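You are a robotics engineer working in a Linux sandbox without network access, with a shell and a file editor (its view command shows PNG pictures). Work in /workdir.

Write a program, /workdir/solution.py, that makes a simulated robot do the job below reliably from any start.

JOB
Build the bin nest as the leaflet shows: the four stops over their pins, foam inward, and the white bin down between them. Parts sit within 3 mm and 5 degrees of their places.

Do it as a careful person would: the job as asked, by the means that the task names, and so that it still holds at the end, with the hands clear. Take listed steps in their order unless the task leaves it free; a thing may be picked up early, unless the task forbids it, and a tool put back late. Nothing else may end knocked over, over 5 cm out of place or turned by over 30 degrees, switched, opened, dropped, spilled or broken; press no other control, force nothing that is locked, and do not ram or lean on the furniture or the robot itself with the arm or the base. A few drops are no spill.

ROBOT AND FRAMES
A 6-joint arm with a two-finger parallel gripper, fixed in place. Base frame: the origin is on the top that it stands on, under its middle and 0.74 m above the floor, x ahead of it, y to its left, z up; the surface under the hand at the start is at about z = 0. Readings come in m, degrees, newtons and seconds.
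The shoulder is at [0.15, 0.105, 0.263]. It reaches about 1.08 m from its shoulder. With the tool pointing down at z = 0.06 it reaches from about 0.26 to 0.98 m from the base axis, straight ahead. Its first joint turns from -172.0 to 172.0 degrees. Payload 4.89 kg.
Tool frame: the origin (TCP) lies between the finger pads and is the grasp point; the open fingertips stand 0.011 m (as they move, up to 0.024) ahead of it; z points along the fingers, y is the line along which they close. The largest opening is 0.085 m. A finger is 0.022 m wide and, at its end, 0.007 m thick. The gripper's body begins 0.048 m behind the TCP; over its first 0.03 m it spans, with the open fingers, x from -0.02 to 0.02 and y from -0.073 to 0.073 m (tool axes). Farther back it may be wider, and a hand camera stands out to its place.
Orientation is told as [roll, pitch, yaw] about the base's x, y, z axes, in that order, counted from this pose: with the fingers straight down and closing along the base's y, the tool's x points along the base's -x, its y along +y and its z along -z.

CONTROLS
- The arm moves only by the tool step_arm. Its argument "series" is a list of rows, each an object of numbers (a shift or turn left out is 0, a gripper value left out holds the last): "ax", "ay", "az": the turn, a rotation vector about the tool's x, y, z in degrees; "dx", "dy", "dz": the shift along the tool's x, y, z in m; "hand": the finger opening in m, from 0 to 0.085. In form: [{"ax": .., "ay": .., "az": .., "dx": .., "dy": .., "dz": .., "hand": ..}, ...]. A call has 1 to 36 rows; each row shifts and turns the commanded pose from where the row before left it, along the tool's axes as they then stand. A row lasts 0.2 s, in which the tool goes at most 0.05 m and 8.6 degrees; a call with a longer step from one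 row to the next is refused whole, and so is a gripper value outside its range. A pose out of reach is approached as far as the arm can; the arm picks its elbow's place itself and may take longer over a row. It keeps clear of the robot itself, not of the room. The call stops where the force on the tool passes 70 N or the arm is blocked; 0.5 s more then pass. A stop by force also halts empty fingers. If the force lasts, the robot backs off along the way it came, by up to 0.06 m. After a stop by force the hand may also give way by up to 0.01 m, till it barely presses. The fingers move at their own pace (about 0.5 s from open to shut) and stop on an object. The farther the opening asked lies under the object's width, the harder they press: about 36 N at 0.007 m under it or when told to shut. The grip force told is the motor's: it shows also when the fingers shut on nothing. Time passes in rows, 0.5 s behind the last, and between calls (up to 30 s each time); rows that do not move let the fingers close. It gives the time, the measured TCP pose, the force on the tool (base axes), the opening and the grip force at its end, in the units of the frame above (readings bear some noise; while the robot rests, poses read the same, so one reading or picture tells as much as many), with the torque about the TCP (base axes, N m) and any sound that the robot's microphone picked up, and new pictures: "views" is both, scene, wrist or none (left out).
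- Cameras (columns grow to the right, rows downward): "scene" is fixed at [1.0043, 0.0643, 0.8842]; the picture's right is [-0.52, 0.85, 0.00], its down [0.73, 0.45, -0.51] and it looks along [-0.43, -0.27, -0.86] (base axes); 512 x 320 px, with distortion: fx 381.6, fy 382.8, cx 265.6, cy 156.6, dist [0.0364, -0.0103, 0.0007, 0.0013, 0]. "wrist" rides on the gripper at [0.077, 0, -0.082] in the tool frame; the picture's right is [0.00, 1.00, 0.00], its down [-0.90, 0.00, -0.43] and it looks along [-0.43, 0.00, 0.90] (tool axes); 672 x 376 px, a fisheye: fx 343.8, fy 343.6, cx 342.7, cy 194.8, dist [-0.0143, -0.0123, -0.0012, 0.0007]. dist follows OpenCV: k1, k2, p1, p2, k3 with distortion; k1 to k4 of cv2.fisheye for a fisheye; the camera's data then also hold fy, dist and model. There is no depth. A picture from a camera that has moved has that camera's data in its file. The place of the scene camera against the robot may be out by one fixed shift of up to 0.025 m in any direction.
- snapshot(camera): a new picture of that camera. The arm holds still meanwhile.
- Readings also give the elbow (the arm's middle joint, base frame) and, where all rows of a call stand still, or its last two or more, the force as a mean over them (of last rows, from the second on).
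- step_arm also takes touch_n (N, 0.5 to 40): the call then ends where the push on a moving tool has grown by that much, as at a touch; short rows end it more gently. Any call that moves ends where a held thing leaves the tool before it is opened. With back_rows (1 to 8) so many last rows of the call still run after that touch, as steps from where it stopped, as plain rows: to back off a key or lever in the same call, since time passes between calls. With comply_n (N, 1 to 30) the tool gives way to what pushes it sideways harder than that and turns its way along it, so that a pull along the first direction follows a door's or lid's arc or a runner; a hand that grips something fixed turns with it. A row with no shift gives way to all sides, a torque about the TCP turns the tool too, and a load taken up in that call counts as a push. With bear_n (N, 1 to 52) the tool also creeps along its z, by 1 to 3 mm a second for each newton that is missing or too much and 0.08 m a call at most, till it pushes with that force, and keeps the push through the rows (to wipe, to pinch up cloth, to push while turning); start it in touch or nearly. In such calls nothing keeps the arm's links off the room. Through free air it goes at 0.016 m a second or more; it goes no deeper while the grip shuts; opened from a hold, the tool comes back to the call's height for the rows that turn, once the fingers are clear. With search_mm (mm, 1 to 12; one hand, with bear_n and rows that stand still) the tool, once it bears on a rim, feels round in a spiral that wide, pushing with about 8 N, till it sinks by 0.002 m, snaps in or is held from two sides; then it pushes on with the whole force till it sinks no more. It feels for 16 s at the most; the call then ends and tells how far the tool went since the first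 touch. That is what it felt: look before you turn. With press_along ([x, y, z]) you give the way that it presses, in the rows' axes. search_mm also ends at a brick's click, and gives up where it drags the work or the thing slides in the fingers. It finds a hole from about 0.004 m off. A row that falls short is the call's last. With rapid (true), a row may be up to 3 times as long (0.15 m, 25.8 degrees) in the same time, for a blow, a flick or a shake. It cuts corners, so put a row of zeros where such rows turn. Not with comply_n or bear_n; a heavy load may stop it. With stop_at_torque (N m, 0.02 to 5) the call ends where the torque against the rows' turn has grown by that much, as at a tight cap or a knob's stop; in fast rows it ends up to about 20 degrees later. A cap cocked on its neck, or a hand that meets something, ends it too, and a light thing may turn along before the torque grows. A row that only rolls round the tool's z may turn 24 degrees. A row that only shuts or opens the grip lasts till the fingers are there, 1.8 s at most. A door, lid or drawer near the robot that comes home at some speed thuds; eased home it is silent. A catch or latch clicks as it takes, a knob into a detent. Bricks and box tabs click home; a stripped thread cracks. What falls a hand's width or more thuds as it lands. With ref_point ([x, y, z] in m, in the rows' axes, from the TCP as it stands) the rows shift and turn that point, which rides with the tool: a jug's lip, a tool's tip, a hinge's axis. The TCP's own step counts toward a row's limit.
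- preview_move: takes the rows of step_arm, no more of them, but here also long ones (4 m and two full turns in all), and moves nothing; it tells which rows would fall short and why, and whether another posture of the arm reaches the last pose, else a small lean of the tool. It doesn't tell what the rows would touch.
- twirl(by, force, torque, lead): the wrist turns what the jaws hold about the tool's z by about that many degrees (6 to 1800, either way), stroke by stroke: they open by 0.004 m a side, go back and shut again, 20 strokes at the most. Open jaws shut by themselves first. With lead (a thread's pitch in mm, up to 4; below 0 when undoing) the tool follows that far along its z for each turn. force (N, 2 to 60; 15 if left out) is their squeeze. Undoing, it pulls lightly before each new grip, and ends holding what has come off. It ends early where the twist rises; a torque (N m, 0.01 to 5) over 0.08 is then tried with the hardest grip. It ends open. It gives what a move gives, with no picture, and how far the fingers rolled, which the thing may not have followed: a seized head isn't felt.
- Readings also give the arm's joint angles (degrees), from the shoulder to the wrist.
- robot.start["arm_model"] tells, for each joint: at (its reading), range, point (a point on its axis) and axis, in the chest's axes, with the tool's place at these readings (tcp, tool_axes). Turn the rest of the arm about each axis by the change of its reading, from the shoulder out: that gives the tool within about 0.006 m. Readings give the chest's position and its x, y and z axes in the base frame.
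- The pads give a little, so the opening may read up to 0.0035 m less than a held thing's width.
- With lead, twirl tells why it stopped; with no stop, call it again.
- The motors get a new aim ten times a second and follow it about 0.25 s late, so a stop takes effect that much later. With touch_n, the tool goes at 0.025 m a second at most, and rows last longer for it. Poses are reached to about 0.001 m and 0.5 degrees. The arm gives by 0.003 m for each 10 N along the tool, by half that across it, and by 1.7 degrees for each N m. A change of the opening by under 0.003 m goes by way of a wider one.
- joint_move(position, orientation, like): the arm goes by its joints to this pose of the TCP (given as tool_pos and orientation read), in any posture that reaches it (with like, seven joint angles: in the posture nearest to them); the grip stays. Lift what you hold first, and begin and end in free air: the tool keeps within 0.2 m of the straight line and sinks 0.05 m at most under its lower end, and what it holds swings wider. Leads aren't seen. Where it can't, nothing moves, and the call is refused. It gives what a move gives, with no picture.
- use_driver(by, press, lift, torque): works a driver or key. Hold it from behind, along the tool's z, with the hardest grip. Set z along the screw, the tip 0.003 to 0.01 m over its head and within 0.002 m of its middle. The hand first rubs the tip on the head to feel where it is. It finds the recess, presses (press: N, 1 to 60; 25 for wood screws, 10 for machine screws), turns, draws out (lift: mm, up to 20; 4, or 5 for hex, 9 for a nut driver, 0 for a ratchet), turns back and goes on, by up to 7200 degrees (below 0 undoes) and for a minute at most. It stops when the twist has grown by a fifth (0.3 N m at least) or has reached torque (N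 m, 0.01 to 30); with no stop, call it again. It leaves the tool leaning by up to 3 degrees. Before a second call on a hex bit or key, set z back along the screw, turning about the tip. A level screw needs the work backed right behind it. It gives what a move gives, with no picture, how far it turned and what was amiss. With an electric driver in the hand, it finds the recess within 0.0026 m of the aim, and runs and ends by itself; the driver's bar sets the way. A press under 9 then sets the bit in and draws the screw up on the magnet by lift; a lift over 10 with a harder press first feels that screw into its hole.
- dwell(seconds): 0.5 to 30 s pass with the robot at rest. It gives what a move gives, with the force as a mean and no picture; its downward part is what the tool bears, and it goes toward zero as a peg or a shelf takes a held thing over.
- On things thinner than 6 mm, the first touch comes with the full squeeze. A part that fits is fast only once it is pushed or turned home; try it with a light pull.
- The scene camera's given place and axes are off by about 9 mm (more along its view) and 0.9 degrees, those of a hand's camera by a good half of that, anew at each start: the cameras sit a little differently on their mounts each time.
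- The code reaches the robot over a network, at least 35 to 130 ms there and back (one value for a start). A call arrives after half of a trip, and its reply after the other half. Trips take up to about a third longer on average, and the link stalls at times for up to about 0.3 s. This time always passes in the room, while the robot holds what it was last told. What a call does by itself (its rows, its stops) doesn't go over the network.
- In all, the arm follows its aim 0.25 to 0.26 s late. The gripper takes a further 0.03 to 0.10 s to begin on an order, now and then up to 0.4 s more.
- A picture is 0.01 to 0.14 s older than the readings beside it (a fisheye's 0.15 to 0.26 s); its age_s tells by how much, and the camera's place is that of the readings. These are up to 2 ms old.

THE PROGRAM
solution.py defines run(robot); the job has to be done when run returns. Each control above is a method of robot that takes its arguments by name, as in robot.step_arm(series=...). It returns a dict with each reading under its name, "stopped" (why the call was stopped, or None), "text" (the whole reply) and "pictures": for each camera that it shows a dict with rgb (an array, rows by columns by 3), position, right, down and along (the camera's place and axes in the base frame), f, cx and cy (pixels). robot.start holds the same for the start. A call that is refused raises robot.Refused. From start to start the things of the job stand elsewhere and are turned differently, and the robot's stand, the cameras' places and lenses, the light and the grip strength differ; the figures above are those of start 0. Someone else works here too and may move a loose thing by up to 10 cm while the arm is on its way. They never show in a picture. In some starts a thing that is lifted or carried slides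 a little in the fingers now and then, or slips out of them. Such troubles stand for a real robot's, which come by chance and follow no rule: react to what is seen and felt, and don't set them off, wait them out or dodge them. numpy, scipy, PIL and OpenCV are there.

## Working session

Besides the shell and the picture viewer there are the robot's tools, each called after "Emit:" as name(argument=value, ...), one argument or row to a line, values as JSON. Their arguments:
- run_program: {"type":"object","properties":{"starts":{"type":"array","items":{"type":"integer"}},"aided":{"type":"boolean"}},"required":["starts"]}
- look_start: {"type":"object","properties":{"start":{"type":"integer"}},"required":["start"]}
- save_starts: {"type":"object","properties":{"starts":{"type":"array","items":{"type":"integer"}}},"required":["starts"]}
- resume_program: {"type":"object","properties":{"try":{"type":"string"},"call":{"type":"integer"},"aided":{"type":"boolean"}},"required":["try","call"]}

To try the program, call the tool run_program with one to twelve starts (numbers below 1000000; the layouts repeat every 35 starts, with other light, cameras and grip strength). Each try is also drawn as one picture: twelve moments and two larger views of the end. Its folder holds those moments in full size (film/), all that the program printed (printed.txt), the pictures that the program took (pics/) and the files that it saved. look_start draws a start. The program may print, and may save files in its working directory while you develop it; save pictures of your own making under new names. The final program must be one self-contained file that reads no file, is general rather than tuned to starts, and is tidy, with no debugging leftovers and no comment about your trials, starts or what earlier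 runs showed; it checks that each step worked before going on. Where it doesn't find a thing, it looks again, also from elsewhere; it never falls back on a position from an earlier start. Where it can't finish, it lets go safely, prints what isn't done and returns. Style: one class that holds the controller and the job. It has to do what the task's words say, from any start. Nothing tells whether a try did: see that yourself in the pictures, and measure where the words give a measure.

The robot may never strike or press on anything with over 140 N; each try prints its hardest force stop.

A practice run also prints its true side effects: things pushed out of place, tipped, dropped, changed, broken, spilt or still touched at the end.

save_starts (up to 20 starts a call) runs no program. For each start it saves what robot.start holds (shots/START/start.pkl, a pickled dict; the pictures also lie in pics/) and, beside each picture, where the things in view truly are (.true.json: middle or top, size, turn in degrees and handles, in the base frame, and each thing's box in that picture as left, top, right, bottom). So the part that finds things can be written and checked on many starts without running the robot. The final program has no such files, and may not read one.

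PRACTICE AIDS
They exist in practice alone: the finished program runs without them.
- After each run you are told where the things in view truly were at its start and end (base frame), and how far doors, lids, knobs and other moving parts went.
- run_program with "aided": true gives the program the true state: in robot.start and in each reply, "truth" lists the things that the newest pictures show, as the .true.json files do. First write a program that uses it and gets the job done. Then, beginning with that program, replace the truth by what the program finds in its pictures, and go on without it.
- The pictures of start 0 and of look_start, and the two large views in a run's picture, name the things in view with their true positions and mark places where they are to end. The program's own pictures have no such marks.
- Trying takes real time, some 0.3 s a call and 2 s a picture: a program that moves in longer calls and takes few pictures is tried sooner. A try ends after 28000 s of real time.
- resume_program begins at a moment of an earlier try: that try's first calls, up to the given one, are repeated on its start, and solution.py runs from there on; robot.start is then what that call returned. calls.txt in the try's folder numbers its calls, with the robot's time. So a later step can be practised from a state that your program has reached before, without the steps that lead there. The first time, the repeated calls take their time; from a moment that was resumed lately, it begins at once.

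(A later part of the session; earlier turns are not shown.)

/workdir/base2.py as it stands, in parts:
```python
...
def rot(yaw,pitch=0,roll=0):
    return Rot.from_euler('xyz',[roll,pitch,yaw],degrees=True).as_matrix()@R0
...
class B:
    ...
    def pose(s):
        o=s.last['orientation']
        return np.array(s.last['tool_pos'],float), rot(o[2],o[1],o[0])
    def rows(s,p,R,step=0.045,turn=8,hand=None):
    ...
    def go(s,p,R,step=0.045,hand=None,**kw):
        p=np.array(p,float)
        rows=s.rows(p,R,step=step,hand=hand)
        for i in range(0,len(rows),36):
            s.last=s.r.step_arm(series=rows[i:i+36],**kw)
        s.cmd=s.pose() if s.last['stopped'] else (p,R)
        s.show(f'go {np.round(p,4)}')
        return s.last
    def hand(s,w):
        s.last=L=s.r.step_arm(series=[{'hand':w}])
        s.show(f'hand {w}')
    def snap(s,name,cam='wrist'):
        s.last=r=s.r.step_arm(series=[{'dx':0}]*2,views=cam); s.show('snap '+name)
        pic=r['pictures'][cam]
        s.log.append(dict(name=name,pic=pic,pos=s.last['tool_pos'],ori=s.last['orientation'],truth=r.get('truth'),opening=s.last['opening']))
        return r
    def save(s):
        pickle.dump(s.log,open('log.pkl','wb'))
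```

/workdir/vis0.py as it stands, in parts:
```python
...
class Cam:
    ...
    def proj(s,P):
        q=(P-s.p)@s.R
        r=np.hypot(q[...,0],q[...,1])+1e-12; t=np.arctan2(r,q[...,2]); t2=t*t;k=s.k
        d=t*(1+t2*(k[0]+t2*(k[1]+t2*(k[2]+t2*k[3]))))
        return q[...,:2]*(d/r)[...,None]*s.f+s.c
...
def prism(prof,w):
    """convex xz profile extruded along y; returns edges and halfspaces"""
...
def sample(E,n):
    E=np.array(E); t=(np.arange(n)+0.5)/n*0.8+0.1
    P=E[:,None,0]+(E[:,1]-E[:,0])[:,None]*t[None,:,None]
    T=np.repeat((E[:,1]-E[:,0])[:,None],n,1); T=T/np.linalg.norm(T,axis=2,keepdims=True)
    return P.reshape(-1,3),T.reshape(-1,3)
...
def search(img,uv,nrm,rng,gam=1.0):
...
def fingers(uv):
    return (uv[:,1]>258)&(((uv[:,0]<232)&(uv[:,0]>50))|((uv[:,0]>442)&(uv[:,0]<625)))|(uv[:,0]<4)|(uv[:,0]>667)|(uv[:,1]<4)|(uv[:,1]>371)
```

```bash
cd /workdir; sed 's/, /,/g' runs/006_start0/printed.txt | grep -E '^(go|hand|snap)' | cut -c1-190 | sed 's/stopped in row.*asked/TOUCH/' | head -84; cat > sh.py <<'E'
import pickle,sys,cv2,numpy as np
L=pickle.load(open(sys.argv[1]+'/log.pkl','rb'))
def mont(ims,c):
    while len(ims)%c: ims.append(ims[0]*0)
    return np.vstack([np.hstack(ims[i:i+c]) for i in range(0,len(ims),c)])
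cv2.imwrite('pics/x.png',mont([l['pic']['rgb'][110:376,220:460,::-1] for l in L if l['name'] not in('bin','end')],8))
cv2.imwrite('pics/y.png',cv2.resize(mont([l['pic']['rgb'][:,:,::-1] for l in L if l['name'] in('bin','end')],3),None,fx=.7,fy=.7,interpolation=cv2.INTER_AREA))
E
python3 sh.py runs/006_start0
```

```text
go [ 0.7227 -0.102   0.08  ] -> [0.7231,-0.1033,0.079] [0.1,0.2,29.9] [-0.9,0.4,0.2] [-0.01,-0.04,0.01] 0.0552 0.1 None 2.0 -50.2
snap pre -> [0.7229,-0.1039,0.0793] [0.1,0.0,29.8] [0.4,0.0,-0.6] [-0.03,-0.01,0.01] 0.0552 0.0 None 3.0 -50.3
go [ 0.7227 -0.102   0.027 ] -> [0.7224,-0.1026,0.026] [0.1,0.0,29.8] [-0.1,0.1,0.6] [0.02,-0.02,0.03] 0.0552 0.1 None 4.2 -50.2
snap at -> [0.7225,-0.1026,0.0258] [0.1,0.0,29.8] [0.2,0.0,0.5] [0.01,0.0,-0.02] 0.0552 0.1 None 5.2 -50.2
hand 0.0 -> [0.7225,-0.1026,0.0258] [0.1,0.0,29.8] [-0.1,0.9,0.2] [0.02,0.01,-0.03] 0.0 29.0 None 6.4 -50.2
snap held -> [0.7225,-0.1026,0.0258] [0.1,0.0,29.8] [0.1,-0.1,0.2] [0.01,0.01,-0.02] 0.0 28.9 None 7.4 -50.2
go [ 0.7227 -0.102   0.085 ] -> [0.7218,-0.1013,0.0841] [0.0,0.0,29.8] [0.5,0.0,0.1] [0.0,0.02,0.02] 0.0 28.8 None 8.6 -50.1
snap held -> [0.722,-0.1014,0.084] [0.1,0.0,29.8] [0.3,0.2,0.1] [0.03,-0.01,0.03] 0.0 28.5 None 9.6 -50.1
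go [ 0.55   -0.2101  0.085 ] -> [0.5513,-0.2095,0.0854] [0.2,-0.1,-89.9] [-0.3,-0.1,-0.1] [0.01,0.01,0.01] 0.0 28.4 None 13.2 52.2
go [ 0.55   -0.2101  0.055 ] -> [0.5504,-0.2102,0.0554] [0.1,-0.1,-89.7] [0.1,0.2,-0.8] [0.01,0.0,0.03] 0.0 28.8 None 14.2 52.0
snap held -> [0.5503,-0.2102,0.0555] [0.2,-0.1,-89.7] [0.0,-0.5,1.0] [-0.01,-0.01,0.04] 0.0 28.8 None 15.2 52.0
go [ 0.5497 -0.21    0.055 ] -> [0.5503,-0.2102,0.0555] [0.2,-0.1,-89.7] [-0.2,0.2,0.0] [0.01,-0.03,-0.01] 0.0 28.7 None 16.0 52.0
go [ 0.5497 -0.21    0.031 ] -> [0.5499,-0.2102,0.0357] [0.2,-0.1,-89.7] [0.5,0.3,0.4] [0.0,-0.01,0.0] 0.0 29.1 TOUCH; the c
snap in -> [0.5499,-0.2102,0.0357] [0.2,-0.1,-89.7] [-0.1,0.1,0.9] [-0.02,-0.01,-0.01] 0.0 29.2 None 19.4 51.9
hand 0.045 -> [0.5491,-0.21,0.0355] [0.2,-0.1,-89.7] [0.6,-0.2,0.2] [-0.01,0.03,0.0] 0.0452 0.0 None 20.6 51.9
snap in -> [0.5492,-0.21,0.0355] [0.2,-0.1,-89.7] [-0.4,-0.2,-0.1] [-0.01,-0.01,0.0] 0.0452 0.0 None 21.6 51.9
go [ 0.55   -0.2101  0.09  ] -> [0.55,-0.21,0.09] [0.0,0.3,-90.3] [0.1,-0.5,-0.2] [0.03,0.02,0.01] 0.0452 0.1 None 22.8 52.4
snap in -> [0.5498,-0.2098,0.0901] [-0.1,0.3,-90.2] [0.7,0.7,-1.3] [0.0,0.01,-0.01] 0.0452 0.1 None 23.8 52.4
go [ 0.8709 -0.2252  0.08  ] -> [0.871,-0.2252,0.0773] [0.4,-0.3,78.6] [0.4,0.5,0.0] [-0.04,0.0,0.03] 0.0551 0.1 None 28.8 -103.4
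snap pre -> [0.8707,-0.2259,0.0774] [0.2,-0.3,78.4] [0.2,0.2,-0.2] [0.02,-0.03,-0.02] 0.0551 0.0 None 29.9 -103.2
go [ 0.8709 -0.2252  0.027 ] -> [0.8706,-0.2269,0.0248] [0.3,-0.3,78.4] [0.8,1.1,1.1] [0.06,-0.03,0.02] 0.0551 0.1 None 31.1 -103.3
snap at -> [0.8705,-0.227,0.025] [0.2,-0.3,78.4] [0.1,-0.4,0.3] [-0.03,-0.01,0.03] 0.0551 0.1 None 32.1 -103.3
hand 0.0 -> [0.8706,-0.227,0.0252] [0.2,-0.3,78.9] [-0.2,-1.1,-0.4] [0.01,0.03,0.01] 0.0292 36.1 None 33.1 -103.8
snap held -> [0.8706,-0.227,0.0252] [0.2,-0.3,78.9] [0.6,-1.2,-0.6] [0.01,-0.01,0.01] 0.0292 36.0 None 34.1 -103.8
go [ 0.8709 -0.2252  0.085 ] -> [0.8707,-0.2273,0.0815] [0.3,-0.3,78.9] [0.8,0.1,-1.0] [0.01,0.0,-0.01] 0.0292 36.6 None 35.3 -103.8
snap held -> [0.8711,-0.2274,0.0818] [0.2,-0.3,78.9] [-0.2,0.5,-0.5] [0.03,0.02,-0.01] 0.0292 36.0 None 36.3 -103.8
go [ 0.4666 -0.29    0.085 ] -> [0.4655,-0.2898,0.0816] [0.1,0.0,-0.2] [0.2,-0.1,-0.2] [-0.01,0.04,0.01] 0.0292 36.4 None 39.0 -51.0
go [ 0.4666 -0.29    0.055 ] -> [0.4658,-0.2903,0.0528] [0.0,-0.1,-0.1] [-0.6,0.3,-0.5] [0.01,0.01,0.01] 0.0292 36.0 None 40.1 -51.1
snap held -> [0.4657,-0.2901,0.0529] [0.1,0.0,-0.1] [-0.7,0.3,-0.2] [-0.02,0.0,-0.01] 0.0292 35.5 None 41.1 -51.1
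go [ 0.4675 -0.2899  0.055 ] -> [0.4673,-0.2904,0.0538] [0.1,0.0,-0.1] [0.1,0.9,-0.6] [0.01,-0.01,-0.01] 0.029 35.8 None 41.9 -50.9
go [ 0.4675 -0.2899  0.031 ] -> [0.4677,-0.2897,0.0488] [0.1,0.0,-0.1] [-0.7,0.4,2.0] [0.01,0.05,0.01] 0.029 36.5 TOUCH; the
snap in -> [0.4677,-0.2897,0.0488] [0.1,0.0,-0.1] [0.6,-0.1,0.0] [0.0,0.02,0.0] 0.029 36.1 None 44.3 -50.8
hand 0.045 -> [0.4677,-0.2897,0.0488] [0.1,0.0,-0.1] [-0.2,-0.3,0.1] [0.02,0.01,-0.01] 0.0455 0.1 None 45.4 -50.8
snap in -> [0.4678,-0.2897,0.0488] [0.1,0.0,-0.1] [0.0,0.1,1.2] [0.0,0.02,0.0] 0.0455 0.0 None 46.4 -50.8
go [ 0.4666 -0.29    0.09  ] -> [0.4666,-0.2894,0.0901] [0.1,0.0,-0.1] [-0.4,-0.3,-0.3] [0.02,0.02,0.01] 0.0455 0.0 None 47.6 -50.9
snap in -> [0.4667,-0.2896,0.09] [0.1,0.0,-0.1] [0.1,-0.7,-1.0] [-0.01,0.01,0.01] 0.0455 0.0 None 48.6 -50.9
go [ 0.753  -0.2559  0.08  ] -> [0.753,-0.2564,0.0781] [-0.1,-0.2,-136.1] [-0.3,0.8,-0.3] [-0.01,0.01,0.0] 0.0552 0.0 None 52.7 105.4
snap pre -> [0.7529,-0.2566,0.0782] [-0.1,0.0,-136.2] [-0.7,-0.4,0.1] [-0.02,0.04,-0.01] 0.0552 0.1 None 53.7 105.4
go [ 0.753  -0.2559  0.027 ] -> [0.753,-0.256,0.0256] [-0.1,0.0,-136.2] [0.3,0.2,-0.5] [-0.03,0.04,0.0] 0.0552 0.0 None 54.9 105.4
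snap at -> [0.753,-0.2561,0.0259] [-0.1,0.0,-136.2] [0.5,0.7,0.3] [0.0,0.01,-0.01] 0.0552 0.0 None 55.9 105.4
hand 0.0 -> [0.753,-0.2561,0.026] [-0.1,0.0,-136.2] [0.4,-0.6,0.0] [0.01,-0.03,0.0] 0.0289 35.8 None 56.9 105.4
snap held -> [0.753,-0.2561,0.026] [-0.1,0.0,-136.2] [0.7,0.1,-0.8] [-0.02,-0.04,0.02] 0.0289 35.4 None 57.9 105.4
go [ 0.753  -0.2559  0.085 ] -> [0.7529,-0.2565,0.0823] [-0.1,0.0,-136.2] [0.4,0.2,-0.7] [0.04,-0.03,-0.03] 0.0289 36.0 None 59.1 105.4
snap held -> [0.7531,-0.2564,0.0826] [-0.1,0.0,-136.2] [0.1,1.2,-0.1] [0.05,0.05,-0.02] 0.0289 36.1 None 60.1 105.4
go [ 0.6364 -0.29    0.085 ] -> [0.6369,-0.2916,0.0835] [-0.1,-0.2,179.9] [0.3,-0.9,-1.2] [-0.03,0.01,0.03] 0.0289 35.7 None 61.9 141.4
go [ 0.6364 -0.29    0.055 ] -> [0.6368,-0.2917,0.054] [0.1,-0.3,180.0] [1.0,-0.4,-0.7] [0.01,0.0,0.01] 0.0289 35.6 None 62.9 141.3
snap held -> [0.6368,-0.2918,0.0543] [0.1,-0.3,180.0] [0.0,0.7,-0.6] [-0.01,-0.04,-0.02] 0.0289 36.1 None 63.9 141.3
go [ 0.636  -0.2882  0.055 ] -> [0.6361,-0.2889,0.0543] [0.1,-0.3,180.0] [-0.5,0.9,-0.2] [0.01,-0.01,0.01] 0.0289 35.8 None 64.7 141.5
go [ 0.636  -0.2882  0.031 ] -> [0.6358,-0.2899,0.0377] [0.0,-0.3,180.0] [-0.2,0.0,-0.5] [-0.03,-0.01,0.0] 0.0289 36.0 TOUCH
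snap in -> [0.6358,-0.2899,0.0377] [0.0,-0.3,180.0] [0.6,-0.1,1.3] [0.01,-0.02,-0.01] 0.0289 35.6 None 67.8 141.4
hand 0.045 -> [0.6358,-0.2899,0.0376] [0.0,-0.3,180.0] [-0.2,0.4,-0.2] [0.03,0.0,-0.01] 0.0454 0.1 None 68.8 141.4
snap in -> [0.6358,-0.2899,0.0377] [0.0,-0.3,180.0] [0.1,-0.5,0.2] [0.01,0.0,-0.01] 0.0454 0.1 None 69.8 141.4
go [ 0.6364 -0.29    0.09  ] -> [0.6365,-0.2892,0.0886] [-0.2,0.2,180.0] [0.2,0.2,0.8] [-0.01,-0.02,-0.01] 0.0453 0.0 None 71.0 141.3
snap in -> [0.6366,-0.2894,0.0886] [-0.2,0.2,180.0] [0.0,0.1,0.4] [0.03,0.03,0.0] 0.0459 0.0 None 72.0 141.3
go [ 0.6364 -0.29    0.09  ] -> [0.636,-0.2885,0.0894] [0.0,0.2,-100.2] [0.5,0.3,-0.7] [0.0,0.03,-0.01] 0.0459 0.0 None 74.6 61.5
go [ 0.3363 -0.1587  0.08  ] -> [0.3358,-0.1546,0.0793] [0.5,0.0,-116.2] [0.2,-1.0,-0.9] [0.0,0.02,-0.03] 0.0555 0.0 None 76.8 61.6
snap pre -> [0.3359,-0.1543,0.0795] [0.2,0.0,-116.1] [0.3,0.1,-0.1] [0.01,-0.01,0.01] 0.0555 0.1 None 77.8 61.8
go [ 0.3363 -0.1587  0.027 ] -> [0.3362,-0.154,0.0261] [0.1,0.0,-116.1] [0.6,-0.1,0.3] [-0.01,0.01,0.01] 0.0555 0.0 None 79.0 61.9
snap at -> [0.3362,-0.154,0.0264] [0.2,0.0,-116.1] [0.1,-0.4,0.2] [0.01,0.02,0.0] 0.0555 0.1 None 80.0 61.9
hand 0.0 -> [0.3362,-0.154,0.0264] [0.2,0.0,-116.1] [0.5,0.2,0.8] [0.01,-0.02,-0.02] 0.0291 35.8 None 81.5 61.9
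snap held -> [0.3362,-0.154,0.0264] [0.2,0.0,-116.1] [-0.1,-0.8,0.6] [0.01,0.0,0.02] 0.0291 35.0 None 82.5 61.9
go [ 0.3363 -0.1587  0.085 ] -> [0.3371,-0.1547,0.084] [0.2,0.0,-116.1] [0.0,0.5,-0.3] [-0.02,-0.02,-0.01] 0.0291 35.7 None 83.7 61.9
snap held -> [0.3372,-0.1548,0.0838] [0.2,0.0,-116.1] [-0.4,0.0,0.1] [-0.02,0.0,0.0] 0.0291 35.8 None 84.7 61.9
go [ 0.55   -0.3669  0.085 ] -> [0.4755,-0.2935,0.0847] [0.0,0.1,-39.9] [-0.4,-0.1,0.6] [0.02,-0.01,0.01] 0.0 29.5 stopped in row 12: the held thing left the tool; the commanded pose is now 
go [ 0.55   -0.3669  0.085 ] -> [0.5498,-0.3668,0.0846] [0.1,0.1,89.8] [-0.2,-1.0,-0.5] [-0.02,-0.01,-0.01] 0.0 29.3 None 91.6 -139.3
go [ 0.55   -0.3669  0.055 ] -> [0.5498,-0.3673,0.0537] [0.1,0.1,89.7] [-0.5,-0.2,-0.1] [0.0,-0.03,-0.02] 0.0 29.1 None 92.6 -139.1
snap held -> [0.5498,-0.3673,0.0538] [0.1,0.1,89.7] [0.1,0.5,0.2] [0.01,0.02,0.03] 0.0 28.7 None 93.6 -139.1
go [ 0.5502 -0.3665  0.055 ] -> [0.5503,-0.3669,0.0537] [0.1,0.1,89.7] [0.1,0.1,0.7] [-0.05,0.0,-0.01] 0.0 29.0 None 94.4 -139.0
go [ 0.5502 -0.3665  0.031 ] -> [0.5502,-0.3668,0.036] [0.1,0.1,89.7] [-0.3,0.4,0.9] [0.02,-0.03,-0.01] 0.0 26.1 TOUCH; the 
snap in -> [0.5502,-0.3668,0.036] [0.1,0.1,89.7] [0.3,0.5,0.7] [0.0,0.01,0.0] 0.0 26.3 None 97.7 -139.1
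hand 0.045 -> [0.5497,-0.3663,0.036] [0.1,0.1,89.7] [-0.1,-0.1,0.7] [0.0,-0.01,0.0] 0.0447 0.1 None 99.1 -139.1
snap in -> [0.5497,-0.3663,0.036] [0.1,0.1,89.7] [-0.4,-0.2,0.0] [-0.03,-0.01,0.02] 0.0447 0.1 None 100.1 -139.1
go [ 0.55   -0.3669  0.09  ] -> [0.549,-0.3651,0.0902] [-0.1,0.2,90.2] [-0.6,-0.7,0.4] [-0.02,0.02,0.0] 0.0447 0.0 None 101.3 -139.6
snap in -> [0.549,-0.3651,0.0899] [0.0,0.2,90.2] [-0.7,-0.1,0.0] [0.0,-0.01,0.01] 0.0447 0.0 None 102.3 -139.6
go [ 0.55   -0.3669  0.13  ] -> [0.5497,-0.3665,0.1313] [0.0,-0.1,31.1] [0.1,0.3,1.5] [0.0,-0.01,0.0] 0.0447 0.1 None 104.5 -80.6
go [ 0.2116 -0.3311  0.13  ] -> [0.2097,-0.3321,0.1293] [-0.1,-0.2,31.1] [0.3,0.1,0.5] [-0.01,-0.01,0.0] 0.0399 0.1 None 106.9 -118.5
snap bin -> [0.2098,-0.3323,0.1293] [0.0,-0.1,31.1] [0.1,-0.4,-0.5] [-0.01,-0.04,-0.02] 0.0399 0.2 None 107.9 -118.4
go [ 0.2116 -0.3311  0.066 ] -> [0.2102,-0.3326,0.0665] [0.0,-0.1,31.1] [-0.1,-0.1,0.3] [0.01,0.02,0.01] 0.0399 0.0 None 109.3 -118.4
snap bin -> [0.2102,-0.3323,0.0664] [0.0,-0.1,31.1] [0.2,0.1,-0.9] [0.02,0.03,0.01] 0.0399 0.1 None 110.3 -118.4
hand 0 -> [0.2103,-0.3322,0.0664] [0.0,-0.1,31.1] [0.1,1.2,2.1] [0.09,0.0,0.1] 0.006 35.0 None 111.5 -118.4
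snap bin -> [0.2103,-0.3323,0.0665] [0.0,-0.1,31.1] [0.4,-0.6,-0.1] [-0.03,0.13,0.08] 0.006 35.6 None 112.5 -118.4
go [ 0.2116 -0.3311  0.125 ] -> [0.2101,-0.3312,0.1253] [0.1,-0.1,31.1] [0.1,0.7,-3.3] [0.13,0.05,-0.04] 0.006 35.2 None 114.4 -118.4
snap bin -> [0.2101,-0.3313,0.1252] [0.0,-0.1,31.1] [0.2,-0.5,-2.9] [0.12,0.07,0.01] 0.006 35.2 None 115.4 -118.4
go [ 0.55  -0.233  0.125] -> [0.5508,-0.2334,0.1245] [-0.1,-0.2,0.2] [-0.4,0.2,-2.9] [0.15,0.04,0.0] 0.006 35.3 None 119.1 -39.9
```

View /workdir/pics/x.png

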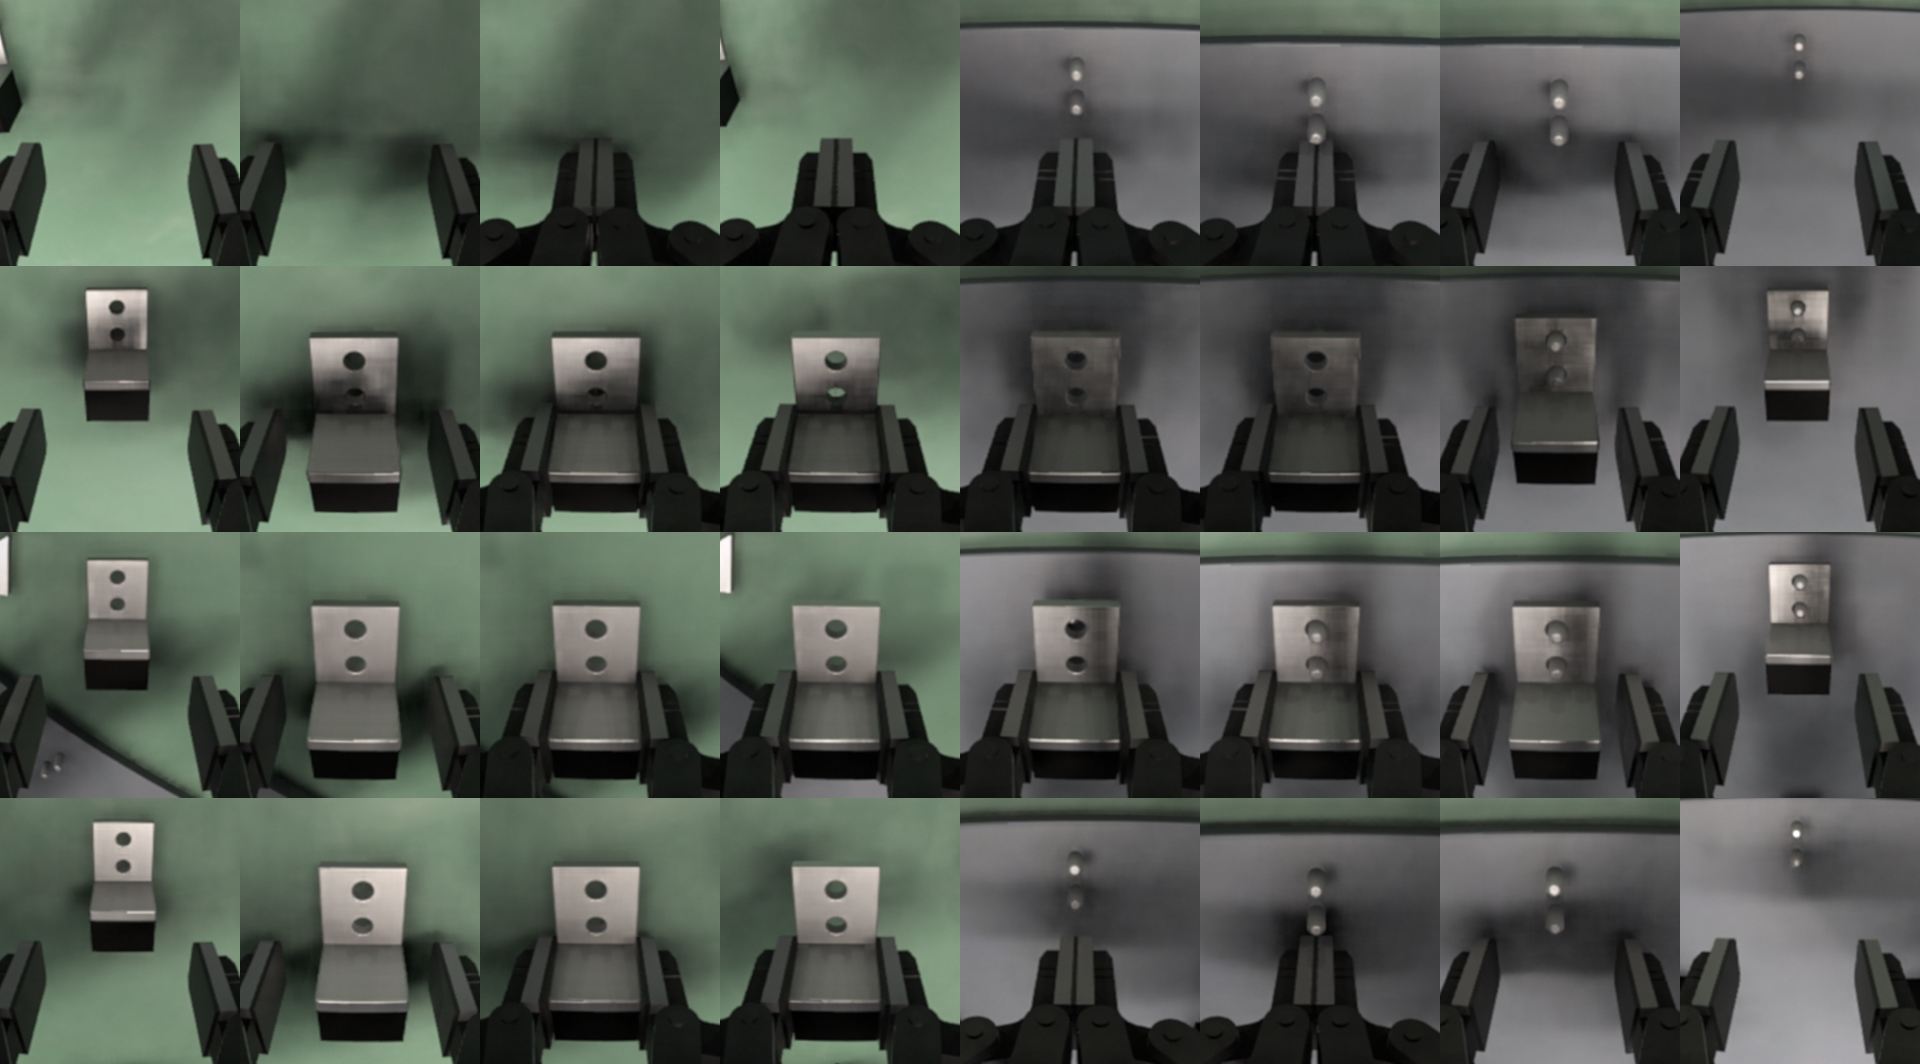

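View /workdir/pics/y.png

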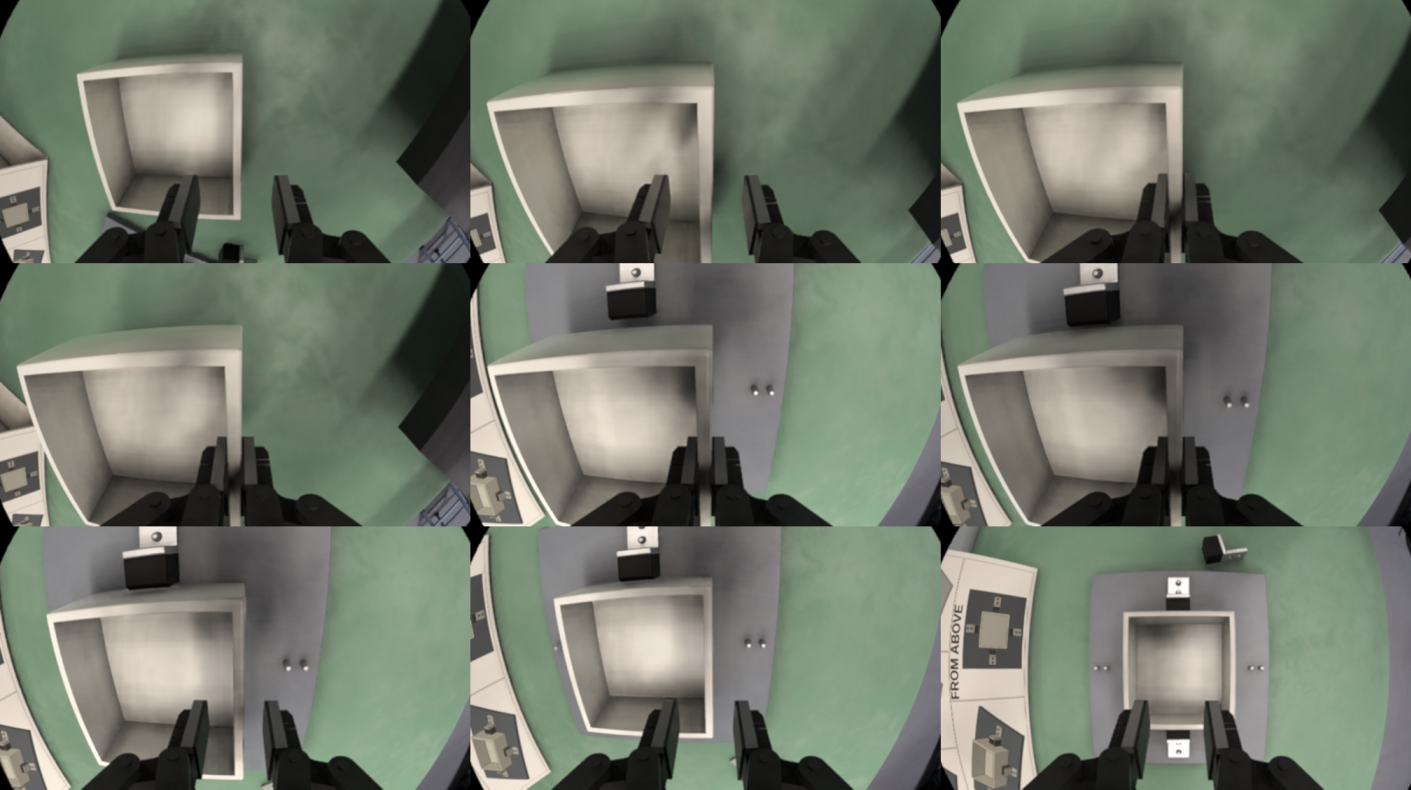

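```bash
cd /workdir; grep -h "stopped" runs/006_start0/printed.txt | grep -o "stopped in row.*" | cut -c1-200 | sort | uniq | head; cat base2.py > solution.py; cat >> solution.py <<'E'
def run(robot):
    b=B(robot); Z=np.array([0,0,1.])
    for y,p in ((32,0),(122,0)):
        b.go([0.8,-0.06,0.40],rot(y,p)); b.snap('hand','scene')
    b.go([0.62,-0.1,0.45],rot(122,0)); b.go([0.62,-0.1,0.45],rot(122,60)); b.snap('hand','scene')
    b.go([0.62,-0.1,0.45],rot(32,0)); b.go([0.62,-0.1,0.45],rot(32,0)@Rot.from_euler('x',60,degrees=True).as_matrix()); b.snap('hand','scene')
    b.go([0.45,-0.1,0.25],rot(0)); 
    for w in (0.085,0.07,0.055,0.04,0.02,0.0):
        b.hand(w); b.snap('fing')
    b.hand(0.085)
    b.go([0.36,0.0,0.2],rot(-170,0)); b.snap('stand')
    b.go([0.3,-0.3,0.2],rot(-200,0)); b.snap('stand')
    b.go([0.25,-0.55,0.25],rot(-10,-15)); b.snap('leaf')
    b.go([0.5,-0.3,0.3],rot(-90,-15)); b.snap('leaf')
    b.go([0.8,-0.4,0.3],rot(-130,0)); b.snap('leaf')
    b.go([0.6,-0.25,0.07],rot(0))
    for ax in range(3):
        out=[]
        for d in [1]*6+[-1]*8:
            p=b.cmd[0].copy(); p[ax]+=d*0.0003
            b.last=robot.step_arm(series=b.rows(p,rot(0))); b.cmd=(p,rot(0))
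            out.append(np.round((b.pose()[0]-p)*1e4).astype(int).tolist())
        print('AX',ax,out)
    out=[]
    for d in range(10):
        p=b.cmd[0]-0.003*Z
        b.last=robot.step_arm(series=b.rows(p,rot(0))); b.cmd=(p,rot(0))
        out.append(np.round((b.pose()[0]-p)*1e4).astype(int).tolist())
    print('AX down',out)
    print('AX',robot.preview_move(series=[{'dx':-0.5},{'az':200}]))
    print('AX',robot.preview_move(series=[{'dx':-0.05}]))
    b.save()
E
```

```text
stopped in row 12: the held thing left the tool; the commanded pose is now the measured one 87.6 -10.7
stopped in row 4: the force on the tool changed by as much as was asked; the commanded pose now lies on the row's line, as far along as the tool got
stopped in row 4: the force on the tool changed by as much as was asked; the commanded pose now lies on the row's line, as far along as the tool got 43.3 -50.8
stopped in row 7: the force on the tool changed by as much as was asked; the commanded pose now lies on the row's line, as far along as the tool got
stopped in row 7: the force on the tool changed by as much as was asked; the commanded pose now lies on the row's line, as far along as the tool got 122.1 -40.0
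stopped in row 7: the force on the tool changed by as much as was asked; the commanded pose now lies on the row's line, as far along as the tool got 66.8 141.4
stopped in row 8: the force on the tool changed by as much as was asked; the commanded pose now lies on the row's line, as far along as the tool got
stopped in row 8: the force on the tool changed by as much as was asked; the commanded pose now lies on the row's line, as far along as the tool got 18.4 51.9
stopped in row 8: the force on the tool changed by as much as was asked; the commanded pose now lies on the row's line, as far along as the tool got 96.7 -139.1
```

Emit:
run_program(
  starts=[0],
  aided=true,
)

```text
start 0: the program ran to its end; ended at 102 s after 89 calls; force stops 1, the hardest at 70 N; side effects: bn bin is still touched; picture: runs/007_start0/film.png
truly, at the start (base frame, m): padded stop middle [0.714, -0.107, 0.017], turned -150.0 degrees; padded stop middle [0.869, -0.235, 0.017], turned -101.0 degrees; padded stop middle [0.758, -0.251, 0.017], turned 44.0 degrees; padded stop middle [0.342, -0.147, 0.017], turned 64.0 degrees; empty parts bin middle [0.241, -0.38, 0.033], turned -149.0 degrees; nest plate middle [0.55, -0.29, 0.012], turned 180.0 degrees; leaflet middle [0.594, -0.626, 0.133], turned 178.0 degrees
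truly, at the end (base frame, m): padded stop middle [0.714, -0.107, 0.017], turned -150.0 degrees; padded stop middle [0.869, -0.235, 0.017], turned -101.0 degrees; padded stop middle [0.758, -0.251, 0.017], turned 44.0 degrees; padded stop middle [0.342, -0.147, 0.017], turned 64.0 degrees; empty parts bin middle [0.395, -0.494, 0.033], turned -57.0 degrees; nest plate middle [0.55, -0.29, 0.012], turned -180.0 degrees; leaflet middle [0.613, -0.652, 0.133], turned -177.0 degrees
, 12, -1], [-18, 12, -4], [-18, 8, -1], [-18, 8, 2], [-18, 8, 5], [-19, -2, 4], [-19, -2, 7], [-19, -2, 10], [-21, -1, 8], [-20, 0, 6]]
AX down [[-16, 6, 9], [-19, 10, -2], [-27, 5, -4], [-31, 12, 2], [-28, 4, 1], [-24, 12, 2], [-25, 12, 10], [-26, 11, 33], [-23, 4, 53], [-24, -12, 74]]
AX {'stopped': None, 'text': 'every row is in reach', 'every row is in reach': '', 'truth': [{'name': 'padded stop', 'centre': [0.714, -0.107, 0.017], 'size': [0.057, 0.029, 0.034], 'yaw': -150.0, 'tilt': 1, 'foot_top_z': [0.0, 0.035]}, {'name': 'padded stop', 'centre': [0.869, -0.235, 0.017], 'size': [0.057, 0.029, 0.034], 'yaw': -101.0, 'tilt': 1, 'foot_top_z': [0.0, 0.035]}, {'name': 'padded stop', 'centre': [0.758, -0.251, 0.017], 'size': [0.057, 0.029, 0.034], 'yaw': 44.0, 'tilt': 1, 'foot_top_z': [0.0, 0.035]}, {'name': 'padded stop', 'centre': [0.342, -0.147, 0.017], 'size': [0.057, 0.029, 0.034], 'yaw': 64.0, 'tilt': 1, 'foot_top_z': [0.0, 0.035]}, {'name': 'empty parts bin', 'centre': [0.395, -0.494, 0.033], 'size': [0.127, 0.12, 0.066], 'yaw': -57.0, 'tilt': 0, 'foot_top_z': [0.0, 0.066]}, {'name': 'nest plate', 'centre': [0.55, -0.29, 0.012], 'size': [0.27, 0.25, 0.024], 'yaw': -180.0, 'tilt': 0, 'foot_top_z': [0.0, 0.024]}, {'name': 'leaflet', 'centre': [0.613, -0.652, 0.133], 'size': [0.42, 0.193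, 0.265], 'yaw': -177.0, 'tilt': 0, 'foot_top_z': [0.0, 0.265]}], 'pictures': {}}
AX {'stopped': None, 'text': 'every row is in reach', 'every row is in reach': '', 'truth': [{'name': 'padded stop', 'centre': [0.714, -0.107, 0.017], 'size': [0.057, 0.029, 0.034], 'yaw': -150.0, 'tilt': 1, 'foot_top_z': [0.0, 0.035]}, {'name': 'padded stop', 'centre': [0.869, -0.235, 0.017], 'size': [0.057, 0.029, 0.034], 'yaw': -101.0, 'tilt': 1, 'foot_top_z': [0.0, 0.035]}, {'name': 'padded stop', 'centre': [0.758, -0.251, 0.017], 'size': [0.057, 0.029, 0.034], 'yaw': 44.0, 'tilt': 1, 'foot_top_z': [0.0, 0.035]}, {'name': 'padded stop', 'centre': [0.342, -0.147, 0.017], 'size': [0.057, 0.029, 0.034], 'yaw': 64.0, 'tilt': 1, 'foot_top_z': [0.0, 0.035]}, {'name': 'empty parts bin', 'centre': [0.395, -0.494, 0.033], 'size': [0.127, 0.12, 0.066], 'yaw': -57.0, 'tilt': 0, 'foot_top_z': [0.0, 0.066]}, {'name': 'nest plate', 'centre': [0.55, -0.29, 0.012], 'size': [0.27, 0.25, 0.024], 'yaw': -180.0, 'tilt': 0, 'foot_top_z': [0.0, 0.024]}, {'name': 'leaflet', 'centre': [0.613, -0.652, 0.133], 'size': [0.42, 0.193, 0.265], 'yaw': -177.0, 'tilt': 0, 'foot_top_z': [0.0, 0.265]}], 'pictures': {}}
```

```bash
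cd /workdir; grep -E '^(go|AX [0-9])' runs/007_start0/printed.txt | sed 's/, /,/g' | cut -c1-300 | tail -11
python3 - <<'E'
import pickle,cv2,numpy as np
L=pickle.load(open('runs/007_start0/log.pkl','rb'))
def mont(ims,c):
    while len(ims)%c: ims.append(ims[0]*0)
    return np.vstack([np.hstack(ims[i:i+c]) for i in range(0,len(ims),c)])
g=lambda im:(255*(im[:,:,::-1]/255)**.6).astype(np.uint8)
a=mont([cv2.resize(g(l['pic']['rgb']),(672,420)) for l in L if l['name']=='hand'],2)
b=mont([g(l['pic']['rgb']) for l in L if l['name']=='stand'],2)
cv2.imwrite('pics/x.png',np.vstack([a,b]))
E
```

```text
go [ 0.62 -0.1   0.45] -> [0.6198,-0.1003,0.4507] [-59.9,-0.1,31.9] [-0.3,0.2,0.0] [0.0,0.0,0.01] 0.0854 0.1 None 17.9 -58.4
go [ 0.45 -0.1   0.25] -> [0.4532,-0.0992,0.2506] [0.0,-0.1,-0.2] [-0.4,1.0,-0.2] [0.02,-0.02,-0.01] 0.0854 0.0 None 21.4 -33.3
go [0.36 0.   0.2 ] -> [0.36,0.0003,0.1999] [0.0,0.1,-170.4] [0.8,1.2,0.7] [0.05,-0.02,0.02] 0.0852 0.1 None 39.7 143.9
go [ 0.3 -0.3  0.2] -> [0.3003,-0.3004,0.1992] [-0.2,0.2,159.8] [0.3,0.2,0.5] [0.01,0.03,0.01] 0.0852 0.0 None 42.8 128.3
go [ 0.25 -0.55  0.25] -> [0.2794,-0.3853,0.2161] [-6.3,-4.2,103.0] [-0.6,-0.5,-0.3] [0.02,-0.02,0.0] 0.0852 0.0 None 46.0 175.6
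go [ 0.5 -0.3  0.3] -> [0.2679,-0.3811,0.2162] [-7.0,-4.3,101.3] [0.3,-0.3,0.2] [0.01,0.01,0.02] 0.0852 0.0 None 47.9 175.4
go [ 0.8 -0.4  0.3] -> [0.1318,-0.362,0.1905] [-9.0,-0.7,83.3] [-0.3,-0.4,0.6] [0.0,-0.03,0.01] 0.0852 0.0 None 50.3 170.2
go [ 0.6  -0.25  0.07] -> [0.3578,-0.3879,0.0703] [5.9,7.6,-171.4] [-0.9,2.1,4.9] [-0.19,0.04,-0.01] 0.0849 0.1 stopped in row 16: the force on the tool passed its limit at 70 N (the readings are from after the stop); the commanded pose is now the measured one 55.6 100.4
AX 0 [[-17,2,-2],[-18,1,-2],[-21,1,-2],[-18,3,1],[-21,3,1],[-24,3,1],[-21,3,1],[-18,3,1],[-15,7,2],[-12,6,2],[-10,6,2],[-16,3,5],[-13,4,5],[-10,4,5]]
AX 1 [[-10,1,5],[-10,-2,5],[-15,5,6],[-15,2,7],[-10,4,3],[-10,4,6],[-11,7,6],[-20,3,5],[-18,3,6],[-18,6,6],[-19,3,5],[-18,3,6],[-19,5,6],[-18,8,6]]
AX 2 [[-18,8,3],[-18,8,0],[-18,8,-3],[-18,8,-6],[-18,12,-1],[-18,12,-4],[-18,8,-1],[-18,8,2],[-18,8,5],[-19,-2,4],[-19,-2,7],[-19,-2,10],[-21,-1,8],[-20,0,6]]
```

View /workdir/pics/x.png

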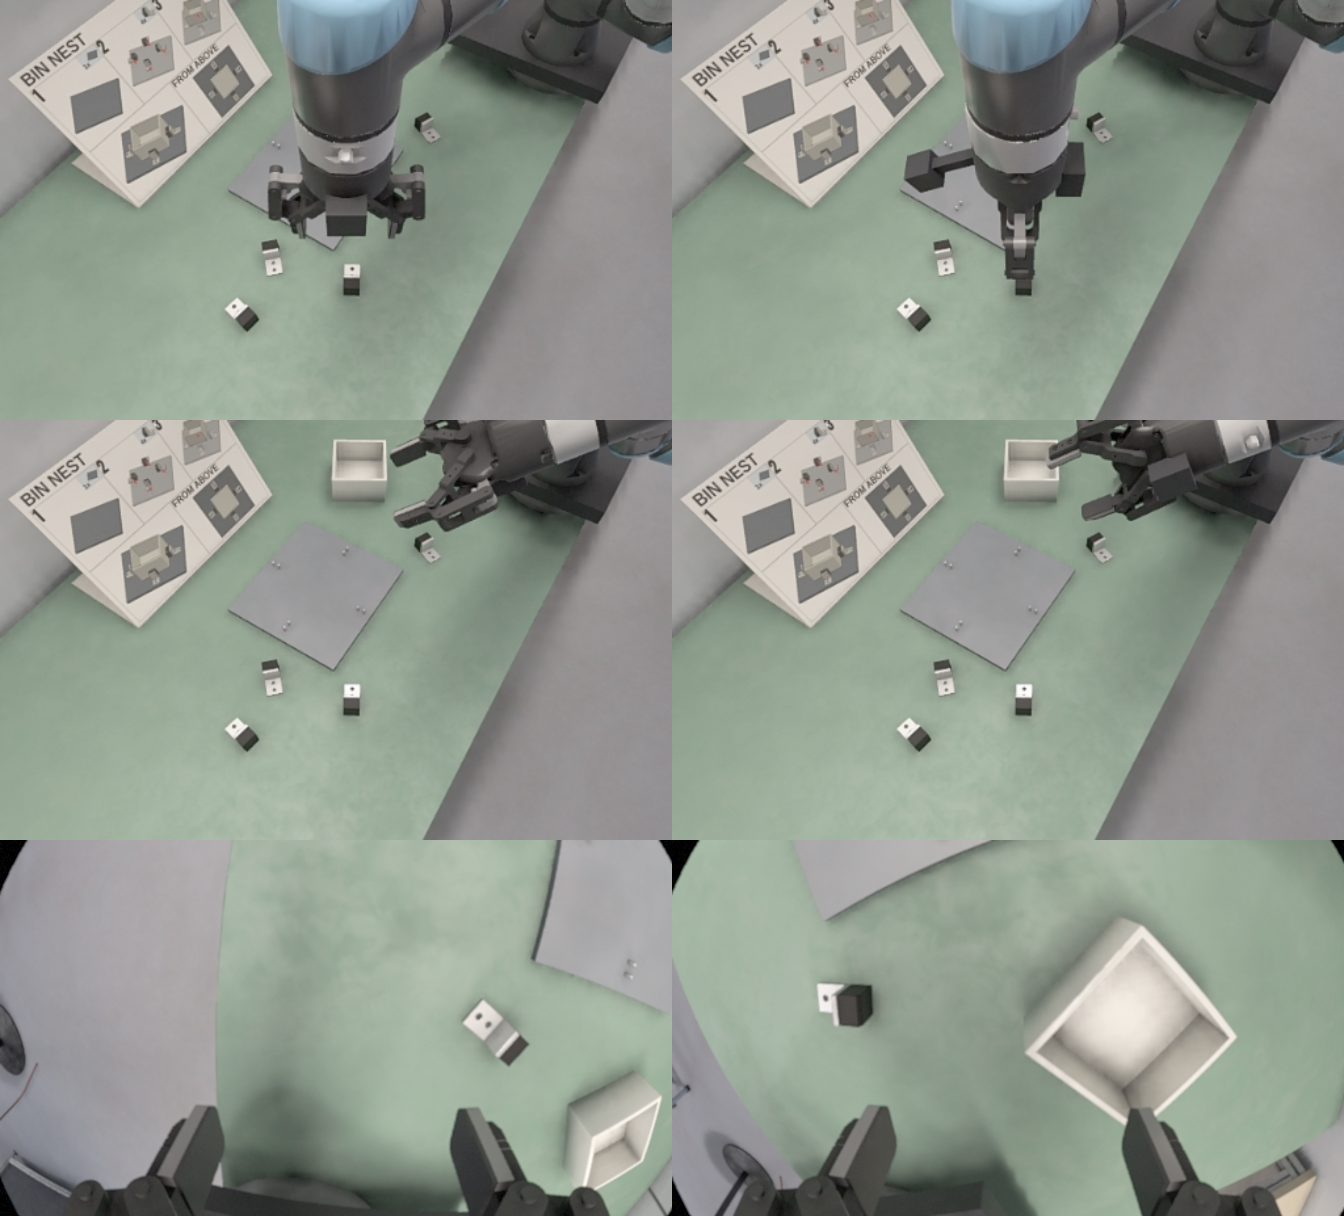

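```bash
cd /workdir; cat > meas2.py <<'E'
import pickle,json,sys
from vis0 import *
def sproj(p,P):
    R=np.array([p['right'],p['down'],p['along']]).T; q=(P-p['position'])@R
    return cv2.projectPoints(q,np.zeros(3),np.zeros(3),np.array([[p['f'],0,p['cx']],[0,p['fy'],p['cy']],[0,0,1]]),np.array(p['dist']))[0][:,0]
L=pickle.load(open('runs/004_start0/log.pkl','rb'))[:6]+pickle.load(open('runs/005_start0/log.pkl','rb'))[:9]
fix=np.array([.0025,-.00294,-.00111,*np.radians([.16,-.13,-.25]),0,0,0])
R=Rot.from_euler('z',178,degrees=True).as_matrix(); t=np.array([.595,-.6253,0])
def face(x):
    c=[[-x[0],x[1],x[2]],[x[0],x[1],x[2]],[x[0],x[3],x[4]],[-x[0],x[3],x[4]]]
    P,T=sample([[c[i],c[(i+1)%4]] for i in range(4)],30); Rr=Rot.from_euler('z',x[5]).as_matrix()@R
    return P@Rr.T+t+[x[6],0,0],T@Rr.T
x=np.array([.21,-.0965,.002,.0965,.265,0,0])
for rng in (20,14,8,5,3,2):
    obs=[]
    for l in L:
        cam=Cam(l['pic'],fix); W,T=face(x); uv=cam.proj(W); d=cam.proj(W+1e-4*T)-uv; d/=np.linalg.norm(d,axis=1,keepdims=True); n=np.c_[-d[:,1],d[:,0]]
        off,g=search(cv2.GaussianBlur(l['pic']['rgb'].astype(float),(0,0),max(.1,rng/8)),uv,n,rng); ok=~fingers(uv)&(g>6); obs.append((cam,ok,(uv+n*off[:,None]),n))
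    f=lambda y:np.concatenate([((c.proj(face(y)[0])-q)*n).sum(1)[ok] for c,ok,q,n in obs])
    x=least_squares(f,x,loss='cauchy',f_scale=rng/4,x_scale='jac').x
print(np.round(x,4),np.median(abs(f(x))))
ims=[]
for s in (1,2,4,20,27,25):
    d=pickle.load(open(f'shots/{s}/start.pkl','rb')); p=d['pictures']['scene']
    im=cv2.resize((255*(p['rgb'][:,:,::-1]/255)**.6).astype(np.uint8),None,fx=1.3,fy=1.3)
    def draw(E,col):
        for a,b in E:
            u=sproj(p,np.linspace(a,b,8))*1.3; cv2.polylines(im,[u.astype(np.int32)],False,col,1)
    E,_=prism([[-.15,.06],[.17,.06],[.17,.10],[-.15,.10]],.30); draw(np.array(E),(0,0,255))
    T=[t for t in json.load(open(f'shots/{s}/pics/000_scene.true.json'))['things'] if t['name']=='leaflet'][0]
    E,_=prism([[-.0965,0],[.0965,0],[.0965,.265]],.42); E=np.array(E)[...,[1,0,2]]
    draw(E@Rot.from_euler('z',T['yaw'],degrees=True).as_matrix().T+[*T['centre'][:2],0],(255,0,0))
    ims.append(im)
cv2.imwrite('pics/x.png',np.vstack([np.hstack(ims[i:i+2]) for i in (0,2,4)]))
E
python3 meas2.py
```

```text
[ 0.211  -0.0959  0.0045  0.0566  0.265   0.0024  0.0004] 0.43671593889766447
```

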